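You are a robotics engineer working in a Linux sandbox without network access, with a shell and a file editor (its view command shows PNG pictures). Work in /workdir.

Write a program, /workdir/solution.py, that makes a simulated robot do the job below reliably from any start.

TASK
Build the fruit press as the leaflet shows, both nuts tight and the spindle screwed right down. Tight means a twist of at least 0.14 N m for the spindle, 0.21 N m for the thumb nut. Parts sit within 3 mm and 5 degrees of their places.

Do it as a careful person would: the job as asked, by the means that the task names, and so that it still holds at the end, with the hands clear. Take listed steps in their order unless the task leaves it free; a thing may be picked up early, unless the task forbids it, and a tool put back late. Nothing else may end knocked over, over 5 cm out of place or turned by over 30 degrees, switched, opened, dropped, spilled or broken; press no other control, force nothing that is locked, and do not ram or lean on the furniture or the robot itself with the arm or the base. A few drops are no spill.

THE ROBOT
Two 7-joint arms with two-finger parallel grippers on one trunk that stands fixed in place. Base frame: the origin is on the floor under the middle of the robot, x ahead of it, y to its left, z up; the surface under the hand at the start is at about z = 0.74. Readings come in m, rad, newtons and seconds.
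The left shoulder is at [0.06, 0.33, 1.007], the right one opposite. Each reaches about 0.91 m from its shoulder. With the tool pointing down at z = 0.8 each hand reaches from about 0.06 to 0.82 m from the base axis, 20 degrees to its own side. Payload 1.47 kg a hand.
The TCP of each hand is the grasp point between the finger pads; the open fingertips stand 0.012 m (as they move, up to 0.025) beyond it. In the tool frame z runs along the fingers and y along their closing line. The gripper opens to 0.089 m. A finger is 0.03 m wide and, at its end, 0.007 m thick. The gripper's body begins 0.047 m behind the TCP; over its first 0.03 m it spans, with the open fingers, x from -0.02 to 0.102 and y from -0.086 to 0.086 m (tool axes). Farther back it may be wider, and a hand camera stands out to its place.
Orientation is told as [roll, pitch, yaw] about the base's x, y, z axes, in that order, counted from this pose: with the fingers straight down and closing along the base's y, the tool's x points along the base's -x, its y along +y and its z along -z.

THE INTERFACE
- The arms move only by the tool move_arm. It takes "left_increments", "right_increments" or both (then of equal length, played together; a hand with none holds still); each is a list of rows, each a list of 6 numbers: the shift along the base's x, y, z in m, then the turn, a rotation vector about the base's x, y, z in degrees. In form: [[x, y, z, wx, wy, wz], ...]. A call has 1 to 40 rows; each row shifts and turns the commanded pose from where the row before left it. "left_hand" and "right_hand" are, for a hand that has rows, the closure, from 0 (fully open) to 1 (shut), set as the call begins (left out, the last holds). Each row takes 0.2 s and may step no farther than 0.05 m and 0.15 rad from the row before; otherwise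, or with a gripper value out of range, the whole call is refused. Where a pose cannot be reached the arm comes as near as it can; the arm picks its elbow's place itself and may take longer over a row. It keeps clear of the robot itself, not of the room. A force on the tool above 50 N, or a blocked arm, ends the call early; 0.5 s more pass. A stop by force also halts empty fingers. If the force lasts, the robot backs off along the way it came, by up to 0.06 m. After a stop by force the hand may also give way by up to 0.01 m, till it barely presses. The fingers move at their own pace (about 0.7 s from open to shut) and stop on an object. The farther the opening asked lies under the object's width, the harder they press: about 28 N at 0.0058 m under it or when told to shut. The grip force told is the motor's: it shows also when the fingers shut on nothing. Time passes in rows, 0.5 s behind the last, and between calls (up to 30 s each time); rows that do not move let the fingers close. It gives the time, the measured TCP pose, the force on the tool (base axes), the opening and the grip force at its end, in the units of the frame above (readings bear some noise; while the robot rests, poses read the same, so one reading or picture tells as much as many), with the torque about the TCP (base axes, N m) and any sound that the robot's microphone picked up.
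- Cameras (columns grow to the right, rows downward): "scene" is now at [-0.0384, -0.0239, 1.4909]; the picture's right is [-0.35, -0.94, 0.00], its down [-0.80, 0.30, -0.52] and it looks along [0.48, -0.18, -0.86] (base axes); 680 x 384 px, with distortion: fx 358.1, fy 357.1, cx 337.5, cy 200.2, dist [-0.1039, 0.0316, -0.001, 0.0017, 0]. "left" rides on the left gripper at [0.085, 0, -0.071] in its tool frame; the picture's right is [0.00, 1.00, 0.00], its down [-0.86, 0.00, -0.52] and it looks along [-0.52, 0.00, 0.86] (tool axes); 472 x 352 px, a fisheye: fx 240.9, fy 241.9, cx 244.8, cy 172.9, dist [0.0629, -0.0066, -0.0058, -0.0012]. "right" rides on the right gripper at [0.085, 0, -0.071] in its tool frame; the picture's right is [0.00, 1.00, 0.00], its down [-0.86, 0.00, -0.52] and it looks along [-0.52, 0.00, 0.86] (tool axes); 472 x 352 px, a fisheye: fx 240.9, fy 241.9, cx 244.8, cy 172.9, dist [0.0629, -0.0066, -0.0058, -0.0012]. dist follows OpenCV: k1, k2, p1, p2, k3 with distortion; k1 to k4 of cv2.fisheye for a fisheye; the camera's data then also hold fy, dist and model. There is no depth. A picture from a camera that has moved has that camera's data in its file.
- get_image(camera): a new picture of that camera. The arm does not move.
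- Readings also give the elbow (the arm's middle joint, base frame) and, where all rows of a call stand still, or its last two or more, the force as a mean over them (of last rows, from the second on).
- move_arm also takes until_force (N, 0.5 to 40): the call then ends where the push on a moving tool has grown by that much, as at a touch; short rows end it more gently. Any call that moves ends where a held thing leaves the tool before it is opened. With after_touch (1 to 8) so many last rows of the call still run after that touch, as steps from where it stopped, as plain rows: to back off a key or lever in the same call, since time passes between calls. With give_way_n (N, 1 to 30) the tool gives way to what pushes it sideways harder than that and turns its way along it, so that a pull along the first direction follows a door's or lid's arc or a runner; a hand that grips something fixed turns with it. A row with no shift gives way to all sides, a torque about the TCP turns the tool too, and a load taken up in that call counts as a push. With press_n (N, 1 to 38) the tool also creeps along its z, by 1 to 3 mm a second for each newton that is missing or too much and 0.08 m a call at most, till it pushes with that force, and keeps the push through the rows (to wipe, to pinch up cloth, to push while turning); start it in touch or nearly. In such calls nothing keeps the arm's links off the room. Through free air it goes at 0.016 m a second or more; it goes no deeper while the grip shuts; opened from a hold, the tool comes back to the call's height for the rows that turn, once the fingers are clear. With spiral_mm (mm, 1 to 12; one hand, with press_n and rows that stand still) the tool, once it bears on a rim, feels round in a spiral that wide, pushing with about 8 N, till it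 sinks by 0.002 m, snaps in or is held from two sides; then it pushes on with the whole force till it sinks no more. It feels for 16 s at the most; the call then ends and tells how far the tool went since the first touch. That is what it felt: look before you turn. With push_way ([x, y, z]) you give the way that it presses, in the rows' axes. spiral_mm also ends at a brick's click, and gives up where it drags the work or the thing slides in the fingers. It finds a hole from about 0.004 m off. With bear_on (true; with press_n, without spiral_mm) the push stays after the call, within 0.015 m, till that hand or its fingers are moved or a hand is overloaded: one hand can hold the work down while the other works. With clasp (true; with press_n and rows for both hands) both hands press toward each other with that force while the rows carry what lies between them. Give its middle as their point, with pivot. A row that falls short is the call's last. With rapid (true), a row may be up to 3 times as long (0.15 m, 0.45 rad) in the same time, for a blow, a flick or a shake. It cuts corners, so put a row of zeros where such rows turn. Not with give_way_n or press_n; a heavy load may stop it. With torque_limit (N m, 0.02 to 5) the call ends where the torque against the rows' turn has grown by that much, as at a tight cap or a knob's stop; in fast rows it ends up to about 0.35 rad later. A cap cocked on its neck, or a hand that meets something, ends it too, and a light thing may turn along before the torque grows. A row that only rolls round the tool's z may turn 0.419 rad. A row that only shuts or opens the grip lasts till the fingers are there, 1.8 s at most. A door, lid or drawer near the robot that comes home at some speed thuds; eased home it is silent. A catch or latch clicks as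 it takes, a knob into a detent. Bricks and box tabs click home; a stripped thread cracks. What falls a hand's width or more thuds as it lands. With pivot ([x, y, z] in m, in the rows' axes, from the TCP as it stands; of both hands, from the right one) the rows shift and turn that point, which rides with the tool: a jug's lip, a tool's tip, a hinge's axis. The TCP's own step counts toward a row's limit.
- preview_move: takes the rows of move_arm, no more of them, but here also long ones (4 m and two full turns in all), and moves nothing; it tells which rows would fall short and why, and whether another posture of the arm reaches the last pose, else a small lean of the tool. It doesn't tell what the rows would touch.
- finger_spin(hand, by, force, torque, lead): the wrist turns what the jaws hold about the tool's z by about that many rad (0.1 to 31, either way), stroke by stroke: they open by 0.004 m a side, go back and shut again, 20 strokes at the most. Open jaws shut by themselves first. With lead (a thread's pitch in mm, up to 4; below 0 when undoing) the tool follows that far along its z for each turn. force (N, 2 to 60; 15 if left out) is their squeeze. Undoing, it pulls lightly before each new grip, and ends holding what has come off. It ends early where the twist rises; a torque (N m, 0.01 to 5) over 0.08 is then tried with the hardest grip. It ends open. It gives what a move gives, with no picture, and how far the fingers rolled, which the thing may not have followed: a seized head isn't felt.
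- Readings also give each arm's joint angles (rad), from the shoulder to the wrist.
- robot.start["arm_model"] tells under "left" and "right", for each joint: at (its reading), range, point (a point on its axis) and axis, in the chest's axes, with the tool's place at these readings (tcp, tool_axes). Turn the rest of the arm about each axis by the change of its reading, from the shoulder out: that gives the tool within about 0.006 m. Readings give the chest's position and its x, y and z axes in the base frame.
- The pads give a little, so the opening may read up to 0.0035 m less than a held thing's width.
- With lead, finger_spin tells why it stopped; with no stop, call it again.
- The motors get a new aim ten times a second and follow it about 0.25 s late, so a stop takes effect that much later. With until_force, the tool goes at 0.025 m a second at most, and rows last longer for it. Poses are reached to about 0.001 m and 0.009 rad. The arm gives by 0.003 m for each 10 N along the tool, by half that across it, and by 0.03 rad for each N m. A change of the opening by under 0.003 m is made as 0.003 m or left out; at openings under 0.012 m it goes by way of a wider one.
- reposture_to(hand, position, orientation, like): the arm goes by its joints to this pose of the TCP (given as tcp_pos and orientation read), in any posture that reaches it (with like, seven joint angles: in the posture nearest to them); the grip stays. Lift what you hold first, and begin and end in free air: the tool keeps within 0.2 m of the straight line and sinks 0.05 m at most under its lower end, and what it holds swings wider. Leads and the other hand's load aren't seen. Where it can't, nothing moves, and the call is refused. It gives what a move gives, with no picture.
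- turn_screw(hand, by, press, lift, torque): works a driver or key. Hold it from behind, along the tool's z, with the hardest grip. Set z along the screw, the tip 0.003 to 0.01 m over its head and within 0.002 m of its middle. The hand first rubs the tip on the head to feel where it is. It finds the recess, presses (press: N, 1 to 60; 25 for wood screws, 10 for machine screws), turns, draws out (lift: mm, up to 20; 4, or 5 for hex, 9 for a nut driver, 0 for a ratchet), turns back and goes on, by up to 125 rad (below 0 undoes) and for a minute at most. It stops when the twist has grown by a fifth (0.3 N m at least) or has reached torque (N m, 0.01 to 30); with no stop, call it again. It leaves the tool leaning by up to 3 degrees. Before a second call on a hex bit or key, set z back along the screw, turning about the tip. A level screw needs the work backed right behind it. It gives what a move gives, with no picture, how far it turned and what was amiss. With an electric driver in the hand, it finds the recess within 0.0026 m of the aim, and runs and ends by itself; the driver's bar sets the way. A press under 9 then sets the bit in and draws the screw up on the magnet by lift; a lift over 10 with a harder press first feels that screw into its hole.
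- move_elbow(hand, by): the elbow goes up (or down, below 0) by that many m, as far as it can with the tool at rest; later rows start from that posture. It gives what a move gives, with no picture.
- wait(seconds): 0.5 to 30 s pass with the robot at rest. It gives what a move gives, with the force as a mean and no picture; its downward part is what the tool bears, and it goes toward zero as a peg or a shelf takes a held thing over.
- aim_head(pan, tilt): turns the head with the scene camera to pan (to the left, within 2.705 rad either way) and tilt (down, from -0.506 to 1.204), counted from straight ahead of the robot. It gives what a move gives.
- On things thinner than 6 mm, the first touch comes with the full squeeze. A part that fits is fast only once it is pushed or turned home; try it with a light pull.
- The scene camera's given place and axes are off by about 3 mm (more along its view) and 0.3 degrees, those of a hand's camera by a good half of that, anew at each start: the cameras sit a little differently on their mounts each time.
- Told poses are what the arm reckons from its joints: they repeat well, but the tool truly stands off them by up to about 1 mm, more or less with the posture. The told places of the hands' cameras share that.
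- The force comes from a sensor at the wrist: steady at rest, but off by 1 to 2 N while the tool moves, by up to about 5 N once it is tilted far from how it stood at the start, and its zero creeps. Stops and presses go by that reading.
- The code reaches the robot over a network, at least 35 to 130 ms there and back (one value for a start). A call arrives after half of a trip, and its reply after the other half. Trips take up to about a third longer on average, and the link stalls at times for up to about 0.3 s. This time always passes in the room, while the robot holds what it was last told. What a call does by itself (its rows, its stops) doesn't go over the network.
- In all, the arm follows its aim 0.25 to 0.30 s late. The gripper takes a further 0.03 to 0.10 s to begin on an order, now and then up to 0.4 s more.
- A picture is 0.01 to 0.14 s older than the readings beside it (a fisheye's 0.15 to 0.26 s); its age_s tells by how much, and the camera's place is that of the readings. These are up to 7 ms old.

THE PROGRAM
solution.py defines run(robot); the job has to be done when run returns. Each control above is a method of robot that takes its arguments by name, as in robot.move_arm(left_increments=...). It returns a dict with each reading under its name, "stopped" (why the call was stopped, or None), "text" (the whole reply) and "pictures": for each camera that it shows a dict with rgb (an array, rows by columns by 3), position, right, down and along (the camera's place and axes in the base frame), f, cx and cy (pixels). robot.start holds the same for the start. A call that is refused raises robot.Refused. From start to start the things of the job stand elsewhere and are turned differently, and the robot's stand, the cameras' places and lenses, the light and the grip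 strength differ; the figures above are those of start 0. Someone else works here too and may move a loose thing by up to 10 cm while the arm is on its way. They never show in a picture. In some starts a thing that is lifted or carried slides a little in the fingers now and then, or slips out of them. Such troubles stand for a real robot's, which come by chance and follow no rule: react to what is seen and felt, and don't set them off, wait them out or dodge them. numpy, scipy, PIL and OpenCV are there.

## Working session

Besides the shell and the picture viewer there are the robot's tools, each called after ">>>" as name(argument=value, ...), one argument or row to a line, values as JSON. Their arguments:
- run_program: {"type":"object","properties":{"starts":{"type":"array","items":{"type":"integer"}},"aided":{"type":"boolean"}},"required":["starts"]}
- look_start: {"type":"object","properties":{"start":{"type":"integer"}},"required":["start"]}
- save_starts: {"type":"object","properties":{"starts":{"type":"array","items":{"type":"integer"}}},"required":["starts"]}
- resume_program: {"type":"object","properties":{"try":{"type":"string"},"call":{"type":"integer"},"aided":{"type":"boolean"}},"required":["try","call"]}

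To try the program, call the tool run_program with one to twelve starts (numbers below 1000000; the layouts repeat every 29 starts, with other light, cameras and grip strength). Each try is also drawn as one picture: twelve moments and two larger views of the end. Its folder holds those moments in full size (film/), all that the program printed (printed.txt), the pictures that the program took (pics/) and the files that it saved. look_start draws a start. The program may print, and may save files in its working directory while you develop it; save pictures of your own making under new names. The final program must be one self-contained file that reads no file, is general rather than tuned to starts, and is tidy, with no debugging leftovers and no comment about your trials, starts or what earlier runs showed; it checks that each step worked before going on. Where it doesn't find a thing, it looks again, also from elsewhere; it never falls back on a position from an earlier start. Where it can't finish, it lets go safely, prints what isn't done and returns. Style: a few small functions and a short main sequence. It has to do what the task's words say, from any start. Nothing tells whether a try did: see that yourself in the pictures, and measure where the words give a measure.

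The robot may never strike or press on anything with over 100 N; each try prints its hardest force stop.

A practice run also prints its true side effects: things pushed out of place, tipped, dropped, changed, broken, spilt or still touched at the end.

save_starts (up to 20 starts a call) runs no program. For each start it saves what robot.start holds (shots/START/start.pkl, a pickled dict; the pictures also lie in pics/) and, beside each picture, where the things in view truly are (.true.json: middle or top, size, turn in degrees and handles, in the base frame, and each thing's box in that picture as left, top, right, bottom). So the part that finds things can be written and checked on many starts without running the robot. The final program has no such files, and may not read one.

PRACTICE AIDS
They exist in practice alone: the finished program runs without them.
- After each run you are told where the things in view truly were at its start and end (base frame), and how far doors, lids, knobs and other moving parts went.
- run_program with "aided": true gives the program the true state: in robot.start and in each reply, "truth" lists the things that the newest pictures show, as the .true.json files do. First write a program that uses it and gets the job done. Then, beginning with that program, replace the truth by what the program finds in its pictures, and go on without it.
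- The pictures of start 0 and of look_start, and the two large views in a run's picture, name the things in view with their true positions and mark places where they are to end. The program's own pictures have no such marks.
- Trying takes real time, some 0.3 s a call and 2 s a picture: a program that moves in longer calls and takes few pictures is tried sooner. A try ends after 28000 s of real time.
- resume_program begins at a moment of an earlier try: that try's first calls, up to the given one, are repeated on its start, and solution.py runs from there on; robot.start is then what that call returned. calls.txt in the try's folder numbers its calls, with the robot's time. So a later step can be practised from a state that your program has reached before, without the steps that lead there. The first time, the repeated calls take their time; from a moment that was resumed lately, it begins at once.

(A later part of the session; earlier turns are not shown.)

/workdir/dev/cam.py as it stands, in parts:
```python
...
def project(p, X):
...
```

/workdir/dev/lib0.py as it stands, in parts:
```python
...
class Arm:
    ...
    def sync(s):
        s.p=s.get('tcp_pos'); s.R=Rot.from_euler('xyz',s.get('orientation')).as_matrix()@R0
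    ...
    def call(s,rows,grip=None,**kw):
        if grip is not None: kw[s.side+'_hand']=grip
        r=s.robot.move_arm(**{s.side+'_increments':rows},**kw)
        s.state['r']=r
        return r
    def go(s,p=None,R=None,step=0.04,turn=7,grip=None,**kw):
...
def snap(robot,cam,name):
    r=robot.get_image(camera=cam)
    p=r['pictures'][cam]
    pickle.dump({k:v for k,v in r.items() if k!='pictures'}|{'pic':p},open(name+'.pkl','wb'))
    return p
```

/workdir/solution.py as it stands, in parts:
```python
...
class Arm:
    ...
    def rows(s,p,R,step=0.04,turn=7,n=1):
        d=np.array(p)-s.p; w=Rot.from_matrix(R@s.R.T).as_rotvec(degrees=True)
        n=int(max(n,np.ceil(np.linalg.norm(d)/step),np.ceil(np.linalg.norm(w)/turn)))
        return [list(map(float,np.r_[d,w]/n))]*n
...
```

```bash
cd /workdir; cut -c1-260 runs/004_start0/printed.txt | head -24; python3 - <<'EOF'
import sys; sys.path.insert(0,'/workdir/dev')
from cam import *
import pickle
o=np.array([0.673,0.139,0.742]); u=np.array([-0.058,-0.418,0]); v=np.array([0.153,-0.022,0.27])
out=[];k=0
for b in [0.72,0.44,0.17]:
  row=[]
  for a in ([0.125,0.375,0.625,0.875] if b!=0.44 else [0.875,0.625,0.375,0.125]):
    if b==0.17 and a<0.2: a=0.14
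    p=pickle.load(open(f'runs/004_start0/leaf{k}.pkl','rb'))['pic'];k+=1
    A,B=np.meshgrid(np.linspace(a-.135,a+.135,400),np.linspace(b+.16,b-.16,360))
    uv=project(p,o+A[...,None]*u+B[...,None]*v).astype(np.float32)
    row.append(np.clip(cv2.remap(p['rgb'],uv[...,0],uv[...,1],cv2.INTER_CUBIC)*1.35,0,255).astype(np.uint8))
  out.append(np.hstack(row if b!=0.44 else row[::-1]))
cv2.imwrite('dev/a.png',np.vstack(out)[:,:,::-1])
names='base0 base1 base2 base3 red0 red1 blk0 plate0 nut0 spin0 spin1 bar0 black0 black1 rack0 rack1'.split()
ims=[np.clip(pickle.load(open(f'runs/004_start0/{n}.pkl','rb'))['pic']['rgb'][::-1,::-1,::-1]*1.3,0,255).astype(np.uint8) for n in names]
cv2.imwrite('dev/b.png',np.vstack([np.hstack(ims[4*j:4*j+4]) for j in range(4)]))
EOF
```

```text
[0.7826209  0.06996685 1.02439224] 0.037836085497296564
[ 0.7681209  -0.03453315  1.02439224] 0.03783608549729652
[ 0.7536209  -0.13903315  1.02439224] 0.03783608549729648
[ 0.7391209  -0.24353315  1.02439224] 0.03783608549729645
[ 0.6962809  -0.23737315  0.94879224] 0.03783608549729634
[ 0.7107809  -0.13287315  0.94879224] 0.03783608549729638
[ 0.7252809  -0.02837315  0.94879224] 0.03783608549729641
[0.7397809  0.07612685 0.94879224] 0.03783608549729645
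[0.6912209  0.02981685 0.87589224] 0.03783608549729642
[ 0.6839709  -0.02243315  0.87589224] 0.03783608549729659
[ 0.6694709  -0.12693315  0.87589224] 0.03783608549729656
[ 0.6549709  -0.23143315  0.87589224] 0.03783608549729652
base0 t 29.6 cmd [ 0.438 -0.13   0.95 ] tcp [ 0.3496 -0.163   0.9335] ori [ 0.004 -0.002 -0.002] F [-0.3  0.1  0.2] M [-0.02 -0.03  0.  ] w 0.0888 0.1 q [ 0.157 -0.456  0.34   2.553  0.175  1.025 -2.765]
STOP stopped in row 2 (right hand): the force on the tool passed its limit at 64 N (the readings are from after the stop); the commanded pose is now the measured one
base1 t 33.9 cmd [ 0.4084 -0.1633  0.957 ] tcp [ 0.4084 -0.1633  0.957 ] ori [-0.035  0.327 -0.035] F [-3.5 -0.2  3.5] M [-0.18 -0.02 -0.18] w 0.0888 0.0 q [ 0.124 -0.012  0.26   2.054  0.103  1.414 -2.761]
base2 t 38.8 cmd [ 0.3298 -0.13    1.006 ] tcp [ 0.3322 -0.1299  1.0069] ori [ 0.002 -0.523  0.012] F [-0.2 -0.1 -0.1] M [ 0.01 -0.02  0.  ] w 0.0888 0.0 q [ 0.276 -0.904  0.494  2.744  0.094  0.812 -2.522]
base3 t 43.5 cmd [ 0.496  -0.13    0.8482] tcp [ 0.4981 -0.1295  0.8481] ori [0.009 0.349 0.016] F [0.  0.  0.4] M [ 0.01 -0.03 -0.01] w 0.0888 0.1 q [ 0.122  0.44   0.286  1.803  0.017  1.236 -2.763]
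red0 t 50.3 cmd [ 0.5311 -0.402   0.8387] tcp [ 0.5333 -0.4019  0.8389] ori [0.012 0.349 0.014] F [-0.2 -0.1 -0.1] M [ 0.02 -0.03  0.  ] w 0.0888 0.0 q [-0.805  0.6    0.805  1.773 -0.431  1.33  -2.983]
red1 t 55.5 cmd [ 0.4478 -0.402   0.8697] tcp [ 0.4501 -0.4025  0.869 ] ori [ 0.002 -0.349  0.016] F [-0.1 -0.3 -0.2] M [ 0.05 -0.01  0.01] w 0.0888 0.1 q [-2.265  0.578  1.944  2.686 -0.941  0.515 -2.71 ]
blk0 t 60.2 cmd [ 0.4488 -0.551   0.9297] tcp [ 0.4511 -0.551   0.9288] ori [ 0.002 -0.351  0.014] F [ 0.1 -0.2  0.2] M [0.02 0.01 0.  ] w 0.0888 0.1 q [-2.239  1.049  1.84   2.384 -1.079  1.019 -2.976]
plate0 t 65.8 cmd [ 0.3464 -0.646   0.8471] tcp [ 0.3494 -0.6439  0.9141] ori [ 0.009 -0.175  0.005] F [ 0.1 -0.2 -0.1] M [0.04 0.01 0.  ] w 0.0888 0.1 q [-1.99   2.053  2.234  2.258 -1.597  2.194 -3.061]
nut0 t 70.5 cmd [ 0.3893 -0.48    0.8332] tcp [ 0.3917 -0.4778  0.9   ] ori [0.007 0.003 0.003] F [ 0.  -0.2 -0.1] M [ 0.03 -0.01  0.  ] w 0.0888 0.1 q [-1.834  1.681  2.026  2.382 -1.299  1.962 -2.567]
spin0 t 75.6 cmd [ 0.3093 -0.36    0.8332] tcp [ 0.312  -0.3583  0.8998] ori [0.007 0.003 0.004] F [ 0.1 -0.2  0. ] M [0.04 0.02 0.01] w 0.0888 0.0 q [-1.869  1.662  2.135  2.719 -1.073  1.873 -2.243]
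spin1 t 80.3 cmd [ 0.336  -0.36    0.8182] tcp [ 0.338  -0.3582  0.8851] ori [0.007 0.349 0.003] F [ 0.  -0.6 -0.1] M [ 0.09 -0.01 -0.03] w 0.0888 0.1 q [-1.625  1.396  1.906  2.403 -0.932  1.888 -2.264]
```

View /workdir/dev/a.png

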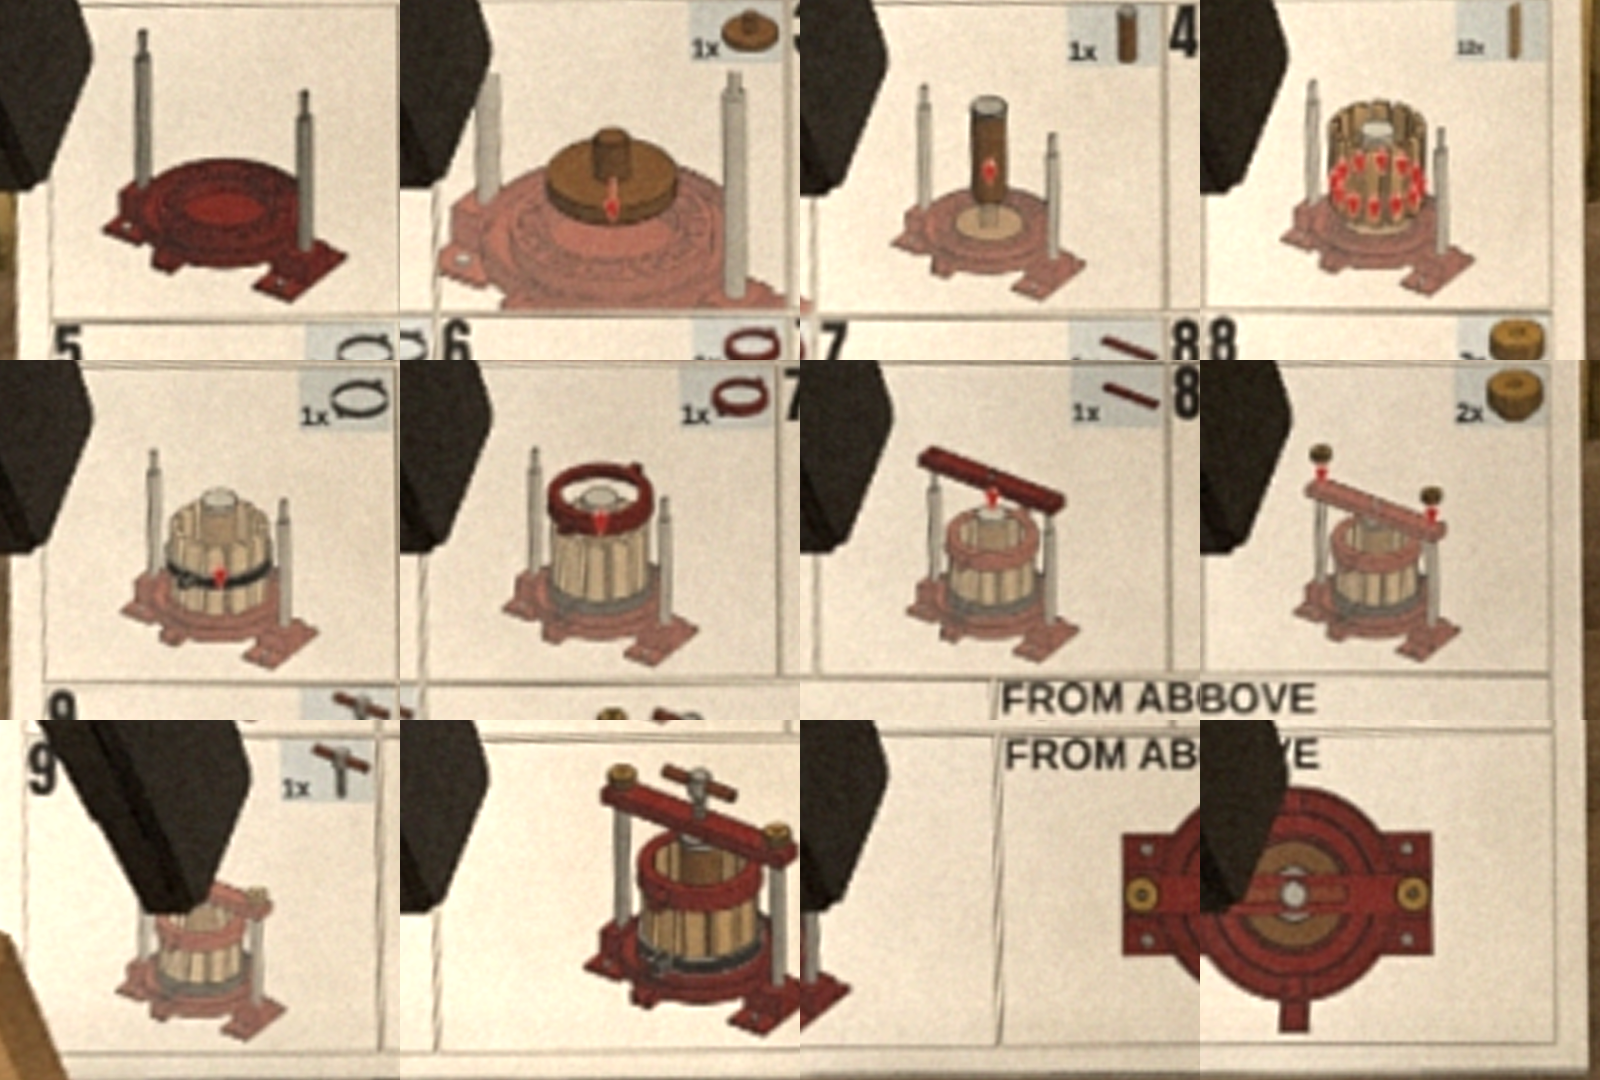

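View /workdir/dev/b.png

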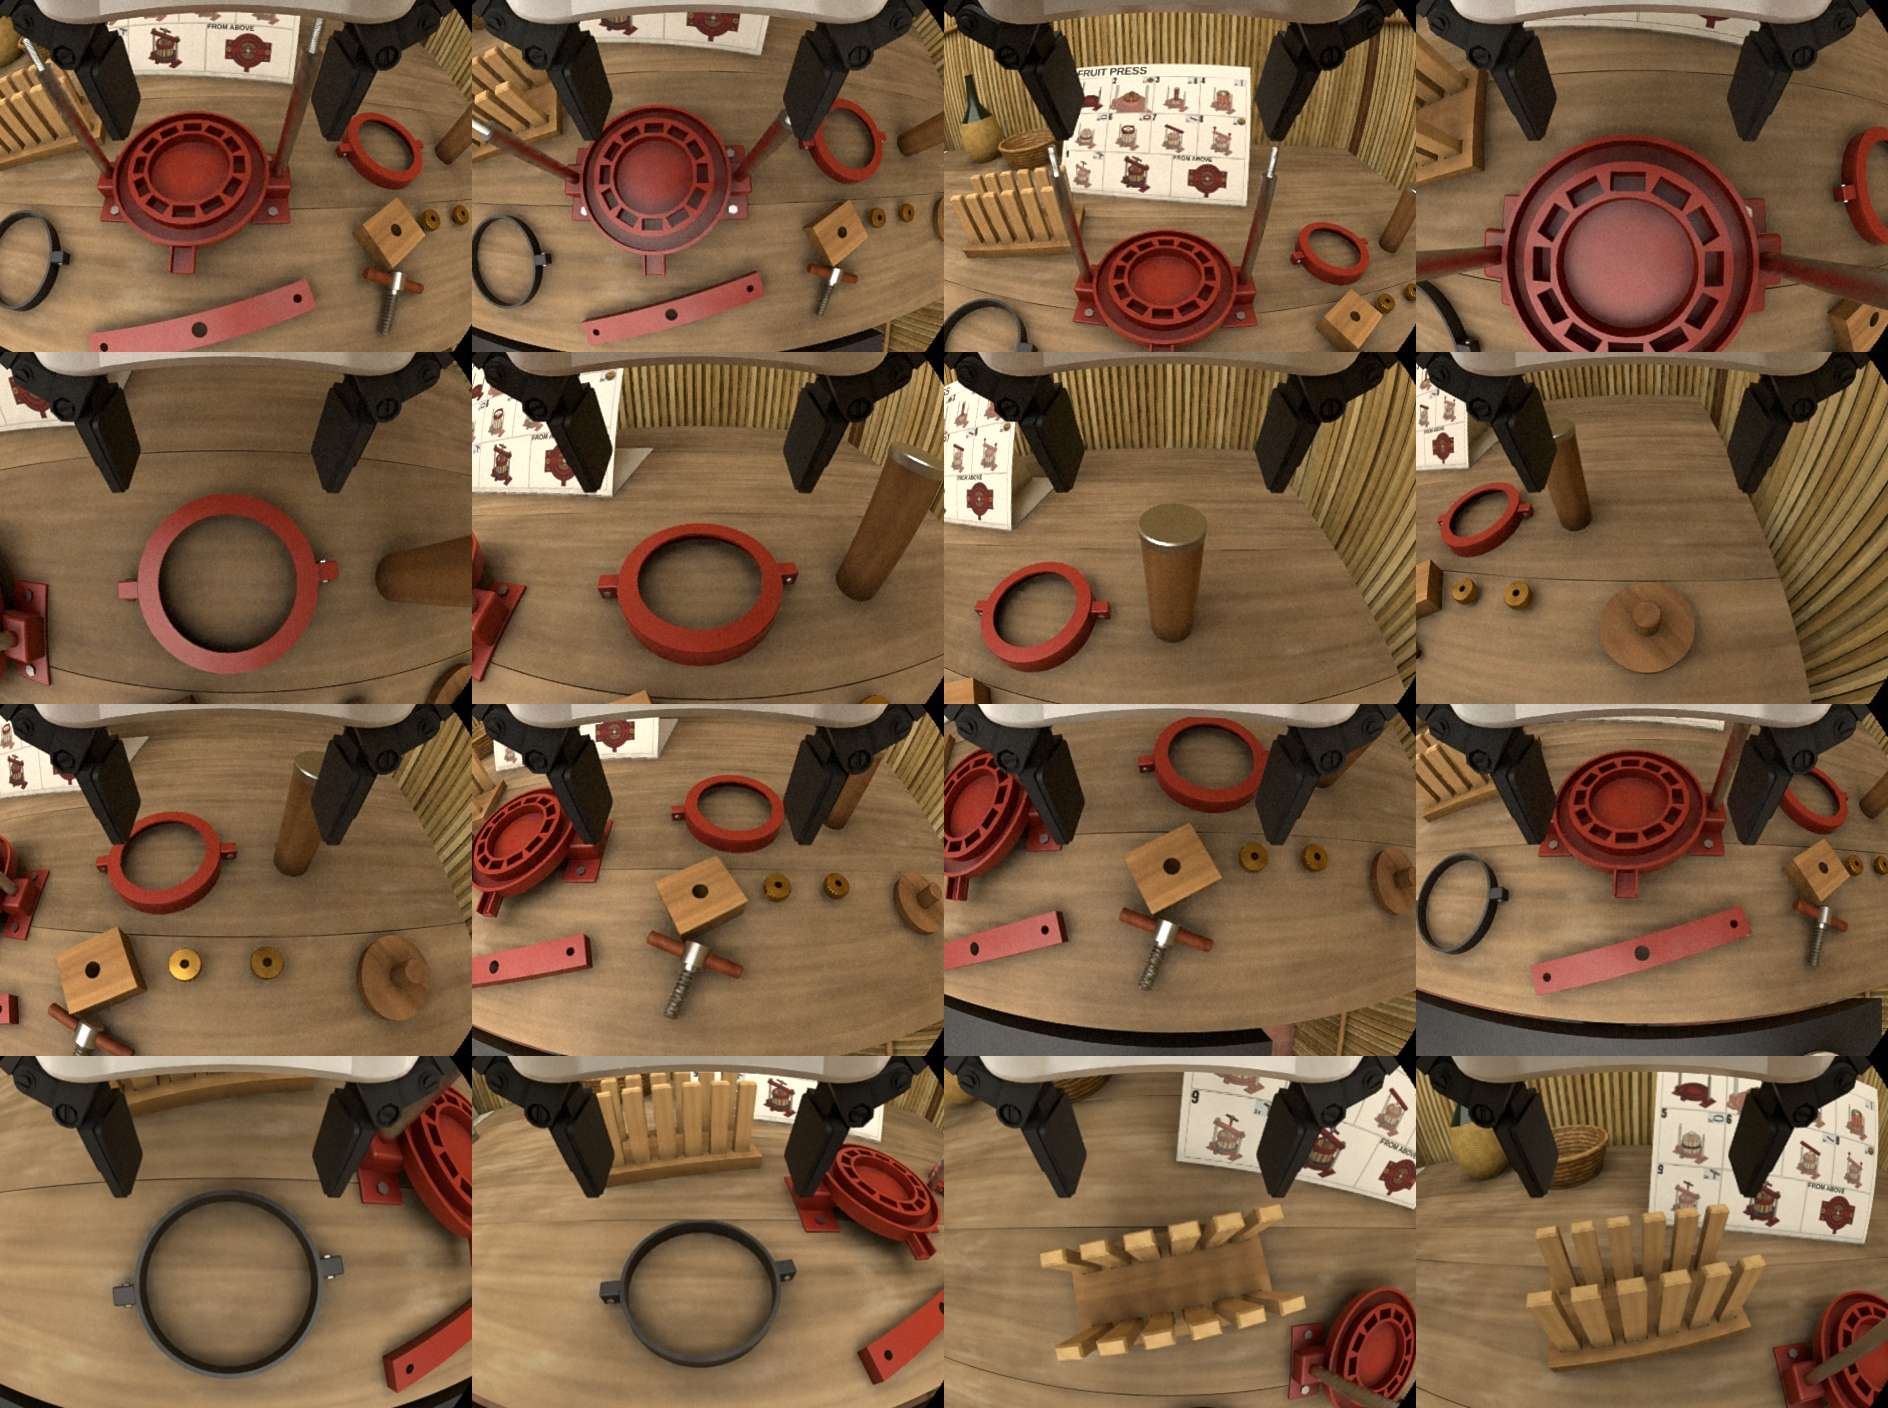

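```bash
cd /workdir; ls -l --time-style=full-iso runs/004_start0/*.pkl runs/004_start0/solution.py runs/004_start0/film.png | awk '{print $7,$9}' | sort | sed -n '1,3p;13,15p;28,31p'; cat > dev/e1.py <<'EOF'
def brief(r):
    keep=[l for l in r['text'].split('\n') if not l.startswith(('left_','chest','head'))]
    print(' | '.join(keep)); print({k:v for k,v in r.items() if k not in('text','pictures','truth') and not k.startswith(('left_','right_','chest','head'))})
def run(robot):
    st={'r':robot.start}
    L,Rr=Arm(robot,'left',st),Arm(robot,'right',st)
    t=time.time()
    r=robot.preview_move(right_increments=[[0.4,0,0,0,0,0],[0,0,0,0,0,-90]]); print('PREVIEW',r['text'],list(r.keys())); print(time.time()-t)
    r=robot.preview_move(right_increments=[[0.0,0,0,0,0,90]]); print('PREVIEW',r['text']); print(time.time()-t)
    r=robot.preview_move(right_increments=[[0.0,0,0,0,0,-90]]); print('PREVIEW',r['text']); print(time.time()-t)
    r=Rr.go([0.80,-0.1,1.16]); brief(r); print(time.time()-t)
    r=Rr.call([[-0.04,0,0,0,0,0]]*4); brief(r); print(time.time()-t)
    r=robot.reposture_to(hand='right',position=[0.45,-0.3,1.1],orientation=[0,0,3.1],like=[0,0,0,1.4,0,1.4,0]); brief(r); print(time.time()-t)
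    Rr.state['r']=r; Rr.sync()
    r=Rr.call([[0,0,0,0,0,24]]*3); brief(r); print(time.time()-t)
    r=Rr.call([[0,0,0,0,0,-8.5]]*8); brief(r); print(time.time()-t)
    r=robot.move_elbow(hand='right',by=-0.05); brief(r); print(time.time()-t)
    for g in [0.2,0.4,0.6,0.7,0.8,0.9,1.0,0.0]:
        r=Rr.call([[0]*6],grip=g); print(g,r['clock'],r['right_grip_width'],r['right_gripper_force'],time.time()-t)
        snap(robot,'right',f'g{g}')
    r=robot.wait(seconds=10); brief(r); print(time.time()-t)
    r=Rr.call([[0,0.01,0,0,0,0]]*20); print(r['clock'],time.time()-t)
    r=Rr.call([[0,-0.1,0,0,0,0]]*2,rapid=True); brief(r); print(r['clock'],time.time()-t)
EOF
cat dev/lib0.py dev/e1.py > solution.py
```

```text
00:00:00.000000000 runs/004_start0/film.png
20:21:42.776241110 runs/004_start0/solution.py
20:21:48.449139457 runs/004_start0/leaf0.pkl
20:22:12.207178880 runs/004_start0/leaf10.pkl
20:22:14.221673881 runs/004_start0/leaf11.pkl
20:22:21.761502204 runs/004_start0/base0.pkl
20:23:42.356563450 runs/004_start0/black1.pkl
20:23:49.032687285 runs/004_start0/rack0.pkl
20:23:54.412495633 runs/004_start0/rack1.pkl
```

>>> run_program(
  starts=[0],
  aided=true,
)

```text
start 0: the program ran to its end; ended at 40 s after 28 calls; force stops 0; side effects: none; picture: runs/005_start0/film.png
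truly, at the start (base frame, m): stave middle [0.476, 0.187, 0.801], turned -78.0 degrees; stave middle [0.554, 0.168, 0.801], turned -78.0 degrees; stave middle [0.497, 0.087, 0.801], turned -78.0 degrees; stave middle [0.568, 0.101, 0.801], turned -78.0 degrees; stave middle [0.54, 0.234, 0.801], turned -78.0 degrees; stave middle [0.49, 0.12, 0.801], turned -78.0 degrees; stave middle [0.574, 0.068, 0.801], turned -78.0 degrees; stave middle [0.504, 0.053, 0.801], turned -78.0 degrees; stave middle [0.547, 0.201, 0.801], turned -78.0 degrees; stave middle [0.47, 0.22, 0.801], turned -78.0 degrees; stave middle [0.561, 0.135, 0.801], turned -78.0 degrees; stave middle [0.483, 0.153, 0.801], turned -78.0 degrees; black hoop middle [0.301, 0.11, 0.749], turned -82.0 degrees; red top hoop middle [0.475, -0.402, 0.75], turned -84.0 degrees; pressing plate middle [0.332, -0.646, 0.761], turned -139.0 degrees; pressing block middle [0.476, -0.551, 0.806], turned 106.0 degrees
truly, at the end (base frame, m): stave middle [0.476, 0.187, 0.801], turned -78.0 degrees; stave middle [0.554, 0.168, 0.801], turned -78.0 degrees; stave middle [0.497, 0.087, 0.801], turned -78.0 degrees; stave middle [0.568, 0.101, 0.801], turned -78.0 degrees; stave middle [0.54, 0.234, 0.801], turned -78.0 degrees; stave middle [0.49, 0.12, 0.801], turned -78.0 degrees; stave middle [0.574, 0.068, 0.801], turned -78.0 degrees; stave middle [0.504, 0.053, 0.801], turned -78.0 degrees; stave middle [0.547, 0.201, 0.801], turned -78.0 degrees; stave middle [0.47, 0.22, 0.801], turned -78.0 degrees; stave middle [0.561, 0.135, 0.801], turned -78.0 degrees; stave middle [0.483, 0.153, 0.801], turned -78.0 degrees; black hoop middle [0.301, 0.11, 0.749], turned -82.0 degrees; red top hoop middle [0.475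, -0.402, 0.75], turned -84.0 degrees; pressing plate middle [0.332, -0.646, 0.761], turned -139.0 degrees; pressing block middle [0.476, -0.551, 0.806], turned 106.0 degrees
t angles: [0.187, -0.29, -0.089, 1.957, -0.028, 1.475, -1.114] | right_elbow: [0.0282, -0.341, 1.3031] | right joints allow a turn about the tool's z of: [4.363, -2.094]
{'stopped': None, 'clock': 8.7, "right joints allow a turn about the tool's z of": [4.363, -2.094]}
9.924943208694458
clock: 10.9 | right_tcp_pos: [0.4504, -0.2998, 1.0996] | right_orientation: [0.0, -0.002, -3.119] | right_contact_force: [0.0, 0.2, -0.1] | right_moment: [-0.03, 0.0, 0.0] | right_grip_width: 0.0888 | right_gripper_force: 0.1 | right_joint angles: [0.037, -0.286, 0.035, 1.955, 0.009, 1.475, 0.045] | right_elbow: [0.027, -0.3291, 1.3029] | right joints allow a turn about the tool's z of: [3.142, -3.142]
{'stopped': None, 'clock': 10.9, "right joints allow a turn about the tool's z of": [3.142, -3.142]}
11.941529273986816
clock: 12.9 | right_tcp_pos: [0.4499, -0.2993, 1.0998] | right_orientation: [0.0, -0.003, -3.115] | right_contact_force: [-0.2, 0.1, 0.0] | right_moment: [0.0, -0.03, 0.0] | right_grip_width: 0.0888 | right_gripper_force: 0.1 | right_joint angles: [-1.285, -0.663, 0.948, 1.92, 0.522, 1.641, -0.442] | right_elbow: [0.057, -0.1681, 1.2568]
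{'stopped': None, 'clock': 12.9}
13.72756314277649
0.2 14.2 0.0708 0.1 15.111475229263306
0.4 15.3 0.0528 0.1 16.972047328948975
0.6 16.6 0.036 0.0 18.812686681747437
0.7 17.7 0.0267 0.0 20.45562505722046
0.8 18.8 0.018 0.2 22.175111293792725
0.9 19.9 0.0081 0.0 24.186285972595215
1.0 21.0 0.0 21.9 25.932122468948364
0.0 22.7 0.0888 0.0 28.240026712417603
clock: 33.3 | right_tcp_pos: [0.4498, -0.2996, 1.0999] | right_orientation: [0.0, -0.003, -3.115] | right_contact_force: [-0.1, -0.1, 0.1] | right_mean force: [-0.12, -0.06, 0.07] | right_moment: [0.02, -0.01, 0.0] | right_grip_width: 0.0888 | right_gripper_force: 0.1 | right_joint angles: [-1.283, -0.661, 0.946, 1.92, 0.52, 1.641, -0.44] | right_elbow: [0.0569, -0.1689, 1.2571]
{'stopped': None, 'clock': 33.3}
37.9957492351532
37.9 42.6371214389801
clock: 39.8 | right_tcp_pos: [0.4506, -0.2992, 1.0998] | right_orientation: [0.0, -0.003, -3.115] | right_contact_force: [0.1, 0.0, -0.2] | right_moment: [0.01, 0.01, 0.01] | right_grip_width: 0.0888 | right_gripper_force: 0.1 | right_joint angles: [-1.295, -0.667, 0.953, 1.918, 0.527, 1.642, -0.443] | right_elbow: [0.0578, -0.167, 1.2559] | right joints allow a turn about the tool's z of: [4.189, -2.967]
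{'stopped': None, 'clock': 39.8, "right joints allow a turn about the tool's z of": [4.189, -2.967]}
39.8 44.458364486694336
```

```bash
cd /workdir; head -c 5500 $(ls -d runs/* | tail -1)/printed.txt
```

```text
PREVIEW right hand would fall short: row 1, 2 (row 1: the arm is stretched; short by 0.276 m and 0.0 rad; no clear posture reaches the last pose from here) ['stopped', 'text', 'right hand would fall short', 'truth', 'pictures']
0.29462361335754395
PREVIEW right hand would fall short: row 1 (row 1: joint 7 at its end (1 is at the shoulder); short by 0.0 m and 0.262 rad; another posture of the arm reaches the last pose)
0.5674524307250977
PREVIEW every row is in reach
0.6803421974182129
clock: 1.8 | right_tcp_pos: [0.59, -0.0829, 1.1633] | right_orientation: [0.0, 0.0, 0.0] | right_contact_force: [0.1, 0.0, -0.1] | right_moment: [0.01, 0.01, 0.0] | right_grip_width: 0.0888 | right_gripper_force: 0.0 | right_joint angles: [0.41, 0.728, 0.108, 0.393, -0.08, 2.023, -2.686] | right_elbow: [0.2721, -0.232, 1.191] | right hand out of reach, approached as far as the arm can: row 4 (row 4: the arm is stretched; short by 0.02 m and 0.0 rad) | right joints allow a turn about the tool's z of: [5.76, -0.349]
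{'stopped': None, 'clock': 1.8, 'right hand out of reach, approached as far as the arm can': 'row 4 (row 4: the arm is stretched; short by 0.02 m and 0.0 rad)', "right joints allow a turn about the tool's z of": [5.76, -0.349]}
2.546886682510376
clock: 3.7 | right_tcp_pos: [0.4286, -0.0827, 1.1638] | right_orientation: [0.0, -0.002, 0.0] | right_contact_force: [-0.2, 0.1, 0.4] | right_moment: [-0.01, -0.03, 0.0] | right_grip_width: 0.0888 | right_gripper_force: 0.0 | right_joint angles: [0.323, -0.068, 0.253, 1.546, 0.016, 1.658, -2.564] | right_elbow: [0.0848, -0.3081, 1.303] | right joints allow a turn about the tool's z of: [5.585, -0.349]
{'stopped': None, 'clock': 3.7, "right joints allow a turn about the tool's z of": [5.585, -0.349]}
4.566731214523315
clock: 7.5 | right_tcp_pos: [0.4501, -0.2998, 1.0997] | right_orientation: [0.0, -0.002, 3.099] | right_contact_force: [0.1, 0.1, 0.1] | right_moment: [-0.01, 0.02, 0.0] | right_grip_width: 0.0888 | right_gripper_force: 0.0 | right_joint angles: [0.03, -0.288, 0.04, 1.957, 0.01, 1.475, 0.108] | right_elbow: [0.027, -0.329, 1.3031]
{'stopped': None, 'clock': 7.5}
8.412712097167969
clock: 8.7 | right_tcp_pos: [0.4501, -0.2996, 1.0997] | right_orientation: [0.0, -0.002, -1.925] | right_contact_force: [-0.1, 0.1, 0.2] | right_moment: [-0.02, -0.02, 0.0] | right_grip_width: 0.0888 | right_gripper_force: 0.1 | right_joint angles: [0.187, -0.29, -0.089, 1.957, -0.028, 1.475, -1.114] | right_elbow: [0.0282, -0.341, 1.3031] | right joints allow a turn about the tool's z of: [4.363, -2.094]
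{'stopped': None, 'clock': 8.7, "right joints allow a turn about the tool's z of": [4.363, -2.094]}
9.924943208694458
clock: 10.9 | right_tcp_pos: [0.4504, -0.2998, 1.0996] | right_orientation: [0.0, -0.002, -3.119] | right_contact_force: [0.0, 0.2, -0.1] | right_moment: [-0.03, 0.0, 0.0] | right_grip_width: 0.0888 | right_gripper_force: 0.1 | right_joint angles: [0.037, -0.286, 0.035, 1.955, 0.009, 1.475, 0.045] | right_elbow: [0.027, -0.3291, 1.3029] | right joints allow a turn about the tool's z of: [3.142, -3.142]
{'stopped': None, 'clock': 10.9, "right joints allow a turn about the tool's z of": [3.142, -3.142]}
11.941529273986816
clock: 12.9 | right_tcp_pos: [0.4499, -0.2993, 1.0998] | right_orientation: [0.0, -0.003, -3.115] | right_contact_force: [-0.2, 0.1, 0.0] | right_moment: [0.0, -0.03, 0.0] | right_grip_width: 0.0888 | right_gripper_force: 0.1 | right_joint angles: [-1.285, -0.663, 0.948, 1.92, 0.522, 1.641, -0.442] | right_elbow: [0.057, -0.1681, 1.2568]
{'stopped': None, 'clock': 12.9}
13.72756314277649
0.2 14.2 0.0708 0.1 15.111475229263306
0.4 15.3 0.0528 0.1 16.972047328948975
0.6 16.6 0.036 0.0 18.812686681747437
0.7 17.7 0.0267 0.0 20.45562505722046
0.8 18.8 0.018 0.2 22.175111293792725
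0.9 19.9 0.0081 0.0 24.186285972595215
1.0 21.0 0.0 21.9 25.932122468948364
0.0 22.7 0.0888 0.0 28.240026712417603
clock: 33.3 | right_tcp_pos: [0.4498, -0.2996, 1.0999] | right_orientation: [0.0, -0.003, -3.115] | right_contact_force: [-0.1, -0.1, 0.1] | right_mean force: [-0.12, -0.06, 0.07] | right_moment: [0.02, -0.01, 0.0] | right_grip_width: 0.0888 | right_gripper_force: 0.1 | right_joint angles: [-1.283, -0.661, 0.946, 1.92, 0.52, 1.641, -0.44] | right_elbow: [0.0569, -0.1689, 1.2571]
{'stopped': None, 'clock': 33.3}
37.9957492351532
37.9 42.6371214389801
clock: 39.8 | right_tcp_pos: [0.4506, -0.2992, 1.0998] | right_orientation: [0.0, -0.003, -3.115] | right_contact_force: [0.1, 0.0, -0.2] | right_moment: [0.01, 0.01, 0.01] | right_grip_width: 0.0888 | right_gripper_force: 0.1 | right_joint angles: [-1.295, -0.667, 0.953, 1.918, 0.527, 1.642, -0.443] | right_elbow: [0.0578, -0.167, 1.2559] | right joints allow a turn about the tool's z of: [4.189, -2.967]
{'stopped': None, 'clock': 39.8, "right joints allow a turn about the tool's z of": [4.189, -2.967]}
39.8 44.458364486694336
```

```bash
cd /workdir; cat > dev/lib0.py <<'EOF'
import numpy as np, cv2, pickle, time, os
from scipy.spatial.transform import Rotation as Rot
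R0=np.diag([-1.,1,-1])
def rpy(r=0,p=0,y=0): return Rot.from_euler('xyz',[r,p,y],degrees=True).as_matrix()@R0
class Arm:
    def __init__(s,robot,side,state):
        s.robot,s.side,s.state=robot,side,state
    def get(s,k): return np.array(s.state['r'][s.side+'_'+k])
    @property
    def p(s): return s.get('tcp_pos')
    @property
    def R(s): return Rot.from_euler('xyz',s.get('orientation')).as_matrix()@R0
    def call(s,rows,grip=None,**kw):
        if grip is not None: kw[s.side+'_hand']=grip
        r=s.robot.move_arm(**{s.side+'_increments':[list(map(float,x)) for x in rows]},**kw)
        s.state['r']=r
        for k in r:
            if 'reach' in k: print('SHORT',r[k])
        if r['stopped']: print('STOP',r['stopped'])
        return r
    def go(s,*poses,step=0.045,turn=8,grip=None,**kw):
        p0,R0_=s.p,s.R; rows=[]
        for p,R in poses:
            p=p0 if p is None else np.array(p,float); R=R0_ if R is None else R
            d=p-p0; w=Rot.from_matrix(R@R0_.T).as_rotvec(degrees=True)
            n=int(max(1,np.ceil(np.linalg.norm(d)/step),np.ceil(np.linalg.norm(w)/turn)))
            rows+=[np.r_[d,w]/n]*n; p0,R0_=p,R
        for i in range(0,len(rows),40):
            r=s.call(rows[i:i+40],grip,**kw)
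            if r['stopped'] or any('reach' in k for k in r): break
        return r
    def home(s,p,yaw=180):
        h=np.arctan2(p[1]-(0.33 if s.side=='left' else -0.33),p[0]-0.06)
        s.state['r']=s.robot.reposture_to(hand=s.side,position=list(p),orientation=[0,0,np.radians(yaw)],like=[-h if s.side=='left' else h,0,0,1.4,0,1.4,0])
    def show(s,tag=''):
        r=s.state['r']
        print(tag,'t',r['clock'],'tcp',s.get('tcp_pos'),'ori',s.get('orientation'),'F',s.get('contact_force'),'M',s.get('moment'),'w',s.get('grip_width'),s.get('gripper_force'),'q',s.get('joint angles'))
def snap(robot,cam,name):
    r=robot.get_image(camera=cam)
    p=r['pictures'][cam]
    pickle.dump({k:v for k,v in r.items() if k!='pictures'}|{'pic':p},open(name+'.pkl','wb'))
    return p
EOF
cat > dev/e1.py <<'EOF'
def run(robot):
    st={'r':robot.start}
    L,Rr=Arm(robot,'left',st),Arm(robot,'right',st)
    def look(name,c,yaw=180,pitch=0,d=0.2,arm=Rr,high=1.02):
        R=rpy(0,pitch,yaw)
        al=R@np.array([-0.52,0,0.86]); dn=R@np.array([-0.86,0,-0.52])
        cam=np.array(c)-(al-0.2*dn)*d
        tcp=cam-R@np.array([0.085,0,-0.071])
        arm.go(([arm.p[0],arm.p[1],max(arm.p[2],high)],None),([tcp[0],tcp[1],max(tcp[2],high)],R),(tcp,R))
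        arm.call([[0]*6]*2)
        arm.show(name); snap(robot,arm.side,name)
    L.home([0.35,0.4,1.1])
    Rr.home([0.45,-0.2,1.1])
    B=[0.44,-0.13,0.80]
    look('base0',B,d=0.33,pitch=20)
    look('base1',B,d=0.19,pitch=20)
    look('base2',B,d=0.19,pitch=0)
    look('base3',B,d=0.33,pitch=10,yaw=120)
    look('base4',B,d=0.33,pitch=10,yaw=80)
    look('base5',B,d=0.33,pitch=10,yaw=180)
    look('base6',B,d=0.33,pitch=10,yaw=240)
    look('base7',B,d=0.33,pitch=10,yaw=300)
    look('base8',B,d=0.33,pitch=10,yaw=350)
    look('base9',[0.44,-0.13,0.84],d=0.26,pitch=-30,yaw=350)
    look('post0',[0.44,-0.235,0.95],d=0.16,pitch=-25,yaw=350,high=1.03)
    look('post1',[0.44,-0.235,0.95],d=0.16,pitch=0,yaw=300,high=1.03)
    look('post2',[0.44,-0.235,0.95],d=0.16,pitch=-10,yaw=220,high=1.03)
    look('post3',[0.44,-0.03,0.95],d=0.16,pitch=-10,yaw=180,high=1.03)
    look('bar0',[0.27,-0.14,0.75],d=0.2,pitch=15,yaw=170)
    look('bar1',[0.27,-0.14,0.75],d=0.22,pitch=20,yaw=100)
    look('spin0',[0.28,-0.36,0.75],d=0.15,pitch=10,yaw=100)
    look('spin1',[0.28,-0.36,0.75],d=0.15,pitch=-15,yaw=70,high=0.86)
    look('spin2',[0.28,-0.36,0.75],d=0.15,pitch=15,yaw=160,high=0.86)
    look('spin3',[0.28,-0.36,0.75],d=0.15,pitch=-5,yaw=250,high=0.86)
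    look('nut0',[0.36,-0.49,0.75],d=0.14,pitch=10,yaw=180,high=0.92)
    look('nut1',[0.36,-0.49,0.75],d=0.15,pitch=-10,yaw=100,high=0.92)
    look('nut2',[0.36,-0.49,0.75],d=0.15,pitch=-25,yaw=30,high=0.92)
    look('plate0',[0.332,-0.646,0.76],d=0.16,pitch=-10,yaw=60,high=0.92)
    look('plate1',[0.332,-0.646,0.76],d=0.16,pitch=15,yaw=150,high=0.92)
    look('blk0',[0.476,-0.551,0.83],d=0.2,pitch=-15,yaw=150,high=0.95)
    look('blk1',[0.476,-0.551,0.83],d=0.2,pitch=-20,yaw=60,high=0.95)
    look('red0',[0.475,-0.402,0.75],d=0.18,pitch=20,yaw=180,high=0.95)
    look('red1',[0.475,-0.402,0.75],d=0.18,pitch=-10,yaw=180,high=0.85)
    Rr.go(([0.45,-0.4,1.05],rpy(0,0,180)))
    look('black0',[0.301,0.11,0.75],d=0.17,pitch=20,arm=L,yaw=160)
    look('black1',[0.301,0.11,0.75],d=0.19,pitch=-10,arm=L,yaw=90,high=0.9)
    look('rack0',[0.522,0.144,0.8],d=0.22,pitch=10,arm=L,yaw=100)
    look('rack1',[0.522,0.144,0.8],d=0.22,pitch=20,arm=L,yaw=190,high=0.92)
    look('rack2',[0.522,0.144,0.8],d=0.24,pitch=-15,arm=L,yaw=280,high=0.92)
EOF
cat dev/lib0.py dev/e1.py > solution.py
```

```text
(no output)
```

>>> run_program(
  starts=[0],
  aided=true,
)

```text
start 0: the program ran to its end; ended at 150 s after 105 calls; force stops 0; side effects: none; picture: runs/006_start0/film.png
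truly, at the start (base frame, m): stave middle [0.476, 0.187, 0.801], turned -78.0 degrees; stave middle [0.554, 0.168, 0.801], turned -78.0 degrees; stave middle [0.497, 0.087, 0.801], turned -78.0 degrees; stave middle [0.568, 0.101, 0.801], turned -78.0 degrees; stave middle [0.54, 0.234, 0.801], turned -78.0 degrees; stave middle [0.49, 0.12, 0.801], turned -78.0 degrees; stave middle [0.574, 0.068, 0.801], turned -78.0 degrees; stave middle [0.504, 0.053, 0.801], turned -78.0 degrees; stave middle [0.547, 0.201, 0.801], turned -78.0 degrees; stave middle [0.47, 0.22, 0.801], turned -78.0 degrees; stave middle [0.561, 0.135, 0.801], turned -78.0 degrees; stave middle [0.483, 0.153, 0.801], turned -78.0 degrees; black hoop middle [0.301, 0.11, 0.749], turned -82.0 degrees; red top hoop middle [0.475, -0.402, 0.75], turned -84.0 degrees; pressing plate middle [0.332, -0.646, 0.761], turned -139.0 degrees; pressing block middle [0.476, -0.551, 0.806], turned 106.0 degrees
truly, at the end (base frame, m): stave middle [0.476, 0.187, 0.801], turned -78.0 degrees; stave middle [0.554, 0.168, 0.801], turned -78.0 degrees; stave middle [0.497, 0.087, 0.801], turned -78.0 degrees; stave middle [0.568, 0.101, 0.801], turned -78.0 degrees; stave middle [0.54, 0.234, 0.801], turned -78.0 degrees; stave middle [0.49, 0.12, 0.801], turned -78.0 degrees; stave middle [0.574, 0.068, 0.801], turned -78.0 degrees; stave middle [0.504, 0.053, 0.801], turned -78.0 degrees; stave middle [0.547, 0.201, 0.801], turned -78.0 degrees; stave middle [0.47, 0.22, 0.801], turned -78.0 degrees; stave middle [0.561, 0.135, 0.801], turned -78.0 degrees; stave middle [0.483, 0.153, 0.801], turned -78.0 degrees; black hoop middle [0.301, 0.11, 0.749], turned -82.0 degrees; red top hoop middle [0.475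, -0.402, 0.75], turned -84.0 degrees; pressing plate middle [0.332, -0.646, 0.761], turned -139.0 degrees; pressing block middle [0.476, -0.551, 0.806], turned 106.0 degrees
42]
nut0 t 91.0 tcp [ 0.313  -0.4905  0.807 ] ori [0.005 0.173 3.138] F [ 0.1 -0.2  0. ] M [0.04 0.01 0.01] w 0.0888 0.1 q [ 0.625 -1.656 -1.44   2.831 -1.532  1.531  0.314]
nut1 t 96.2 tcp [ 0.3569 -0.4703  0.8279] ori [ 0.    -0.176  1.747] F [ 0.2 -0.4  0. ] M [0.06 0.02 0.01] w 0.0888 0.0 q [ 0.955 -1.175 -1.426  2.539 -1.045  1.302  1.688]
nut2 t 100.7 tcp [ 0.3585 -0.4909  0.8309] ori [-0.003 -0.438  0.526] F [ 0.1 -0.3 -0.2] M [0.04 0.   0.03] w 0.0888 0.1 q [ 0.552 -1.07  -1.489  2.765 -1.063  0.742  2.609]
plate0 t 104.2 tcp [ 0.3396 -0.6333  0.847 ] ori [ 0.002 -0.173  1.042] F [-0.1 -0.4  0. ] M [ 0.06 -0.02  0.  ] w 0.0888 0.0 q [ 0.791 -1.114 -1.503  2.281 -1.009  1.26   1.95 ]
plate1 t 109.2 tcp [ 0.2889 -0.6209  0.8328] ori [-1.000e-03  2.590e-01  2.618e+00] F [-0.1 -0.2  0.1] M [0.03 0.   0.01] w 0.0888 0.1 q [ 0.449 -1.496 -1.408  2.656 -1.517  1.353  0.508]
blk0 t 112.7 tcp [ 0.4904 -0.5595  0.9514] ori [ 2.000e-03 -2.570e-01  2.625e+00] F [-0.2 -0.3 -0.3] M [ 0.05 -0.03 -0.01] w 0.0888 0.0 q [ 1.616 -1.011 -1.534  1.628 -0.857  1.778  0.646]
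blk1 t 117.2 tcp [ 0.463 -0.576  0.95 ] ori [-0.006 -0.349  1.046] F [-0.1 -0.1 -0.3] M [ 0.03 -0.02  0.  ] w 0.0888 0.0 q [ 1.098 -0.876 -1.477  2.019 -0.569  1.21   1.936]
red0 t 123.2 tcp [ 0.4177 -0.4015  0.8385] ori [-2.000e-03  3.470e-01  3.138e+00] F [ 0.  -0.2 -0.1] M [0.02 0.   0.01] w 0.0888 0.0 q [ 1.023 -1.187 -1.393  2.749 -1.494  1.009  0.721]
red1 t 126.1 tcp [ 0.4716 -0.4021  0.855 ] ori [ 3.000e-03 -1.730e-01 -3.138e+00] F [-0.1 -0.3 -0.1] M [ 0.04 -0.02 -0.01] w 0.0888 0.0 q [ 1.639 -0.998 -1.541  2.147 -0.97   1.44   0.557]
black0 t 132.2 tcp [0.2484 0.1296 0.8291] ori [0.003 0.351 2.796] F [0.  0.3 0.4] M [-0.04  0.01 -0.01] w 0.0888 0.1 q [ 0.654 -0.675  0.408  3.159  0.117  0.335  0.565]
black1 t 136.5 tcp [0.3013 0.1089 0.8633] ori [-0.002 -0.175  1.568] F [0.1 0.2 0.2] M [-0.03  0.02  0.  ] w 0.0888 0.0 q [ 0.808 -0.227  0.003  2.583 -0.152  0.916 -0.661]
rack0 t 140.6 tcp [0.5161 0.1766 0.9375] ori [0.    0.173 1.751] F [-0.1  0.2  0.6] M [-0.02 -0.02  0.01] w 0.0888 0.0 q [ 0.649  0.019 -0.387  2.131  0.204  0.929 -1.246]
rack1 t 145.2 tcp [0.4672 0.1347 0.9295] ori [-1.000e-03  3.530e-01 -2.969e+00] F [0.1 0.3 0.3] M [-0.06  0.04 -0.01] w 0.0888 0.1 q [ 0.504 -0.175  0.014  2.436 -0.375  0.639  0.967]
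rack2 t 149.7 tcp [0.5153 0.1835 0.9544] ori [ 0.004 -0.262 -1.4  ] F [-0.2 -0.1  0.5] M [ 0.02 -0.03  0.02] w 0.0888 0.0 q [ 0.337 -0.03  -0.12   2.15   0.297  0.937  1.792]
```

```bash
cd /workdir; grep -n -A1 'SHORT\|STOP' runs/006_start0/printed.txt | cut -c1-250; awk '{print $1, $0}' runs/006_start0/printed.txt | sed 's/ t .* q / /' | cut -c1-90 | head -22; cat > dev/mont.py <<'EOF'
import sys,pickle,cv2,numpy as np
def mont(ims,cols,out='dev/a.png'):
    h=max(i.shape[0] for i in ims); w=max(i.shape[1] for i in ims)
    ims=[cv2.copyMakeBorder(i,0,h-i.shape[0],0,w-i.shape[1],0) for i in ims]
    ims+= [ims[0]*0]*(-len(ims)%cols)
    cv2.imwrite('/workdir/'+out,np.vstack([np.hstack(ims[j:j+cols]) for j in range(0,len(ims),cols)]))
def load(run,n): return pickle.load(open(f'/workdir/runs/{run}/{n}.pkl','rb'))['pic']
if __name__=='__main__':
    run,cols,scale=sys.argv[1],int(sys.argv[2]),float(sys.argv[3])
    ims=[]
    for n in sys.argv[4:]:
        im=np.clip(load(run,n)['rgb'][:,:,::-1]*1.3,0,255).astype(np.uint8)
        im=cv2.resize(im,None,fx=scale,fy=scale,interpolation=cv2.INTER_CUBIC)
        cv2.putText(im,n,(5,20),0,0.6,(0,255,255),1); ims.append(im)
    mont(ims,cols)
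EOF
python3 dev/mont.py 006_start0 3 1.2 base0 base2 base4 base9 post0 post2 spin0 spin1 nut2 plate0 bar1 rack2
```

```text
19:SHORT row 12 (row 12: joint 2, 4 at its end (1 is at the shoulder); short by 0.005 m and 0.105 rad)
20-spin2 t 81.4 tcp [ 0.2416 -0.3431  0.8608] ori [-0.052  0.192  2.546] F [ 0.1 -0.2 -0.2] M [0.03 0.   0.01] w 0.0888 0.1 q [ 0.874 -2.018 -0.918  3.159 -1.11   1.93   1.403]
base0 base0 [ 0.389 -0.581  0.223  2.44  -0.087  0.983  0.635]
base1 base1 [ 0.318 -0.393  0.316  2.726 -0.173  0.511  0.77 ]
base2 base2 [ 0.358 -0.126  0.145  2.344  0.028  0.92   0.482]
base3 base3 [ 0.257 -0.171  0.323  1.988 -0.122  1.325  1.653]
base4 base4 [ 0.213 -0.049  0.356  1.843 -0.113  1.464  2.33 ]
base5 base5 [ 0.363 -0.333  0.157  2.182 -0.04   1.14   0.531]
base6 base6 [ 0.564 -0.328 -0.129  2.178  0.065  1.143 -0.627]
base7 base7 [ 0.672 -0.159 -0.284  1.976  0.129  1.342 -1.74 ]
base8 base8 [ 0.702 -0.01  -0.286  1.798  0.093  1.499 -2.562]
base9 base9 [ 0.747 -0.62   0.113  2.641 -0.489  0.89  -1.852]
post0 post0 [ 0.67  -0.644 -0.257  2.512 -0.497  0.939 -2.304]
post1 post1 [ 0.565 -0.272 -0.346  2.115 -0.094  1.292 -1.833]
post2 post2 [ 0.422 -0.208 -0.133  2.032 -0.096  1.475 -0.387]
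post3 post3 [0.553 0.098 0.087 1.705 0.096 1.48  0.621]
bar0 bar0 [ 0.714 -0.771  0.41   3.004  0.056  0.77   1.166]
bar1 bar1 [ 0.108 -0.304  0.902  2.494 -0.005  1.091  2.36 ]
spin0 spin0 [ 0.127 -0.709  0.113  3.114 -0.15   0.747  1.716]
spin1 spin1 [-0.047 -0.75  -0.328  3.096  0.058  0.752  1.59 ]
SHORT SHORT row 12 (row 12: joint 2, 4 at its end (1 is at the shoulder); short by 0.005 m
spin2 spin2 [ 0.874 -2.018 -0.918  3.159 -1.11   1.93   1.403]
spin3 spin3 [ 0.99  -1.71  -1.222  2.936 -1.292  1.857 -0.442]
nut0 nut0 [ 0.625 -1.656 -1.44   2.831 -1.532  1.531  0.314]
```

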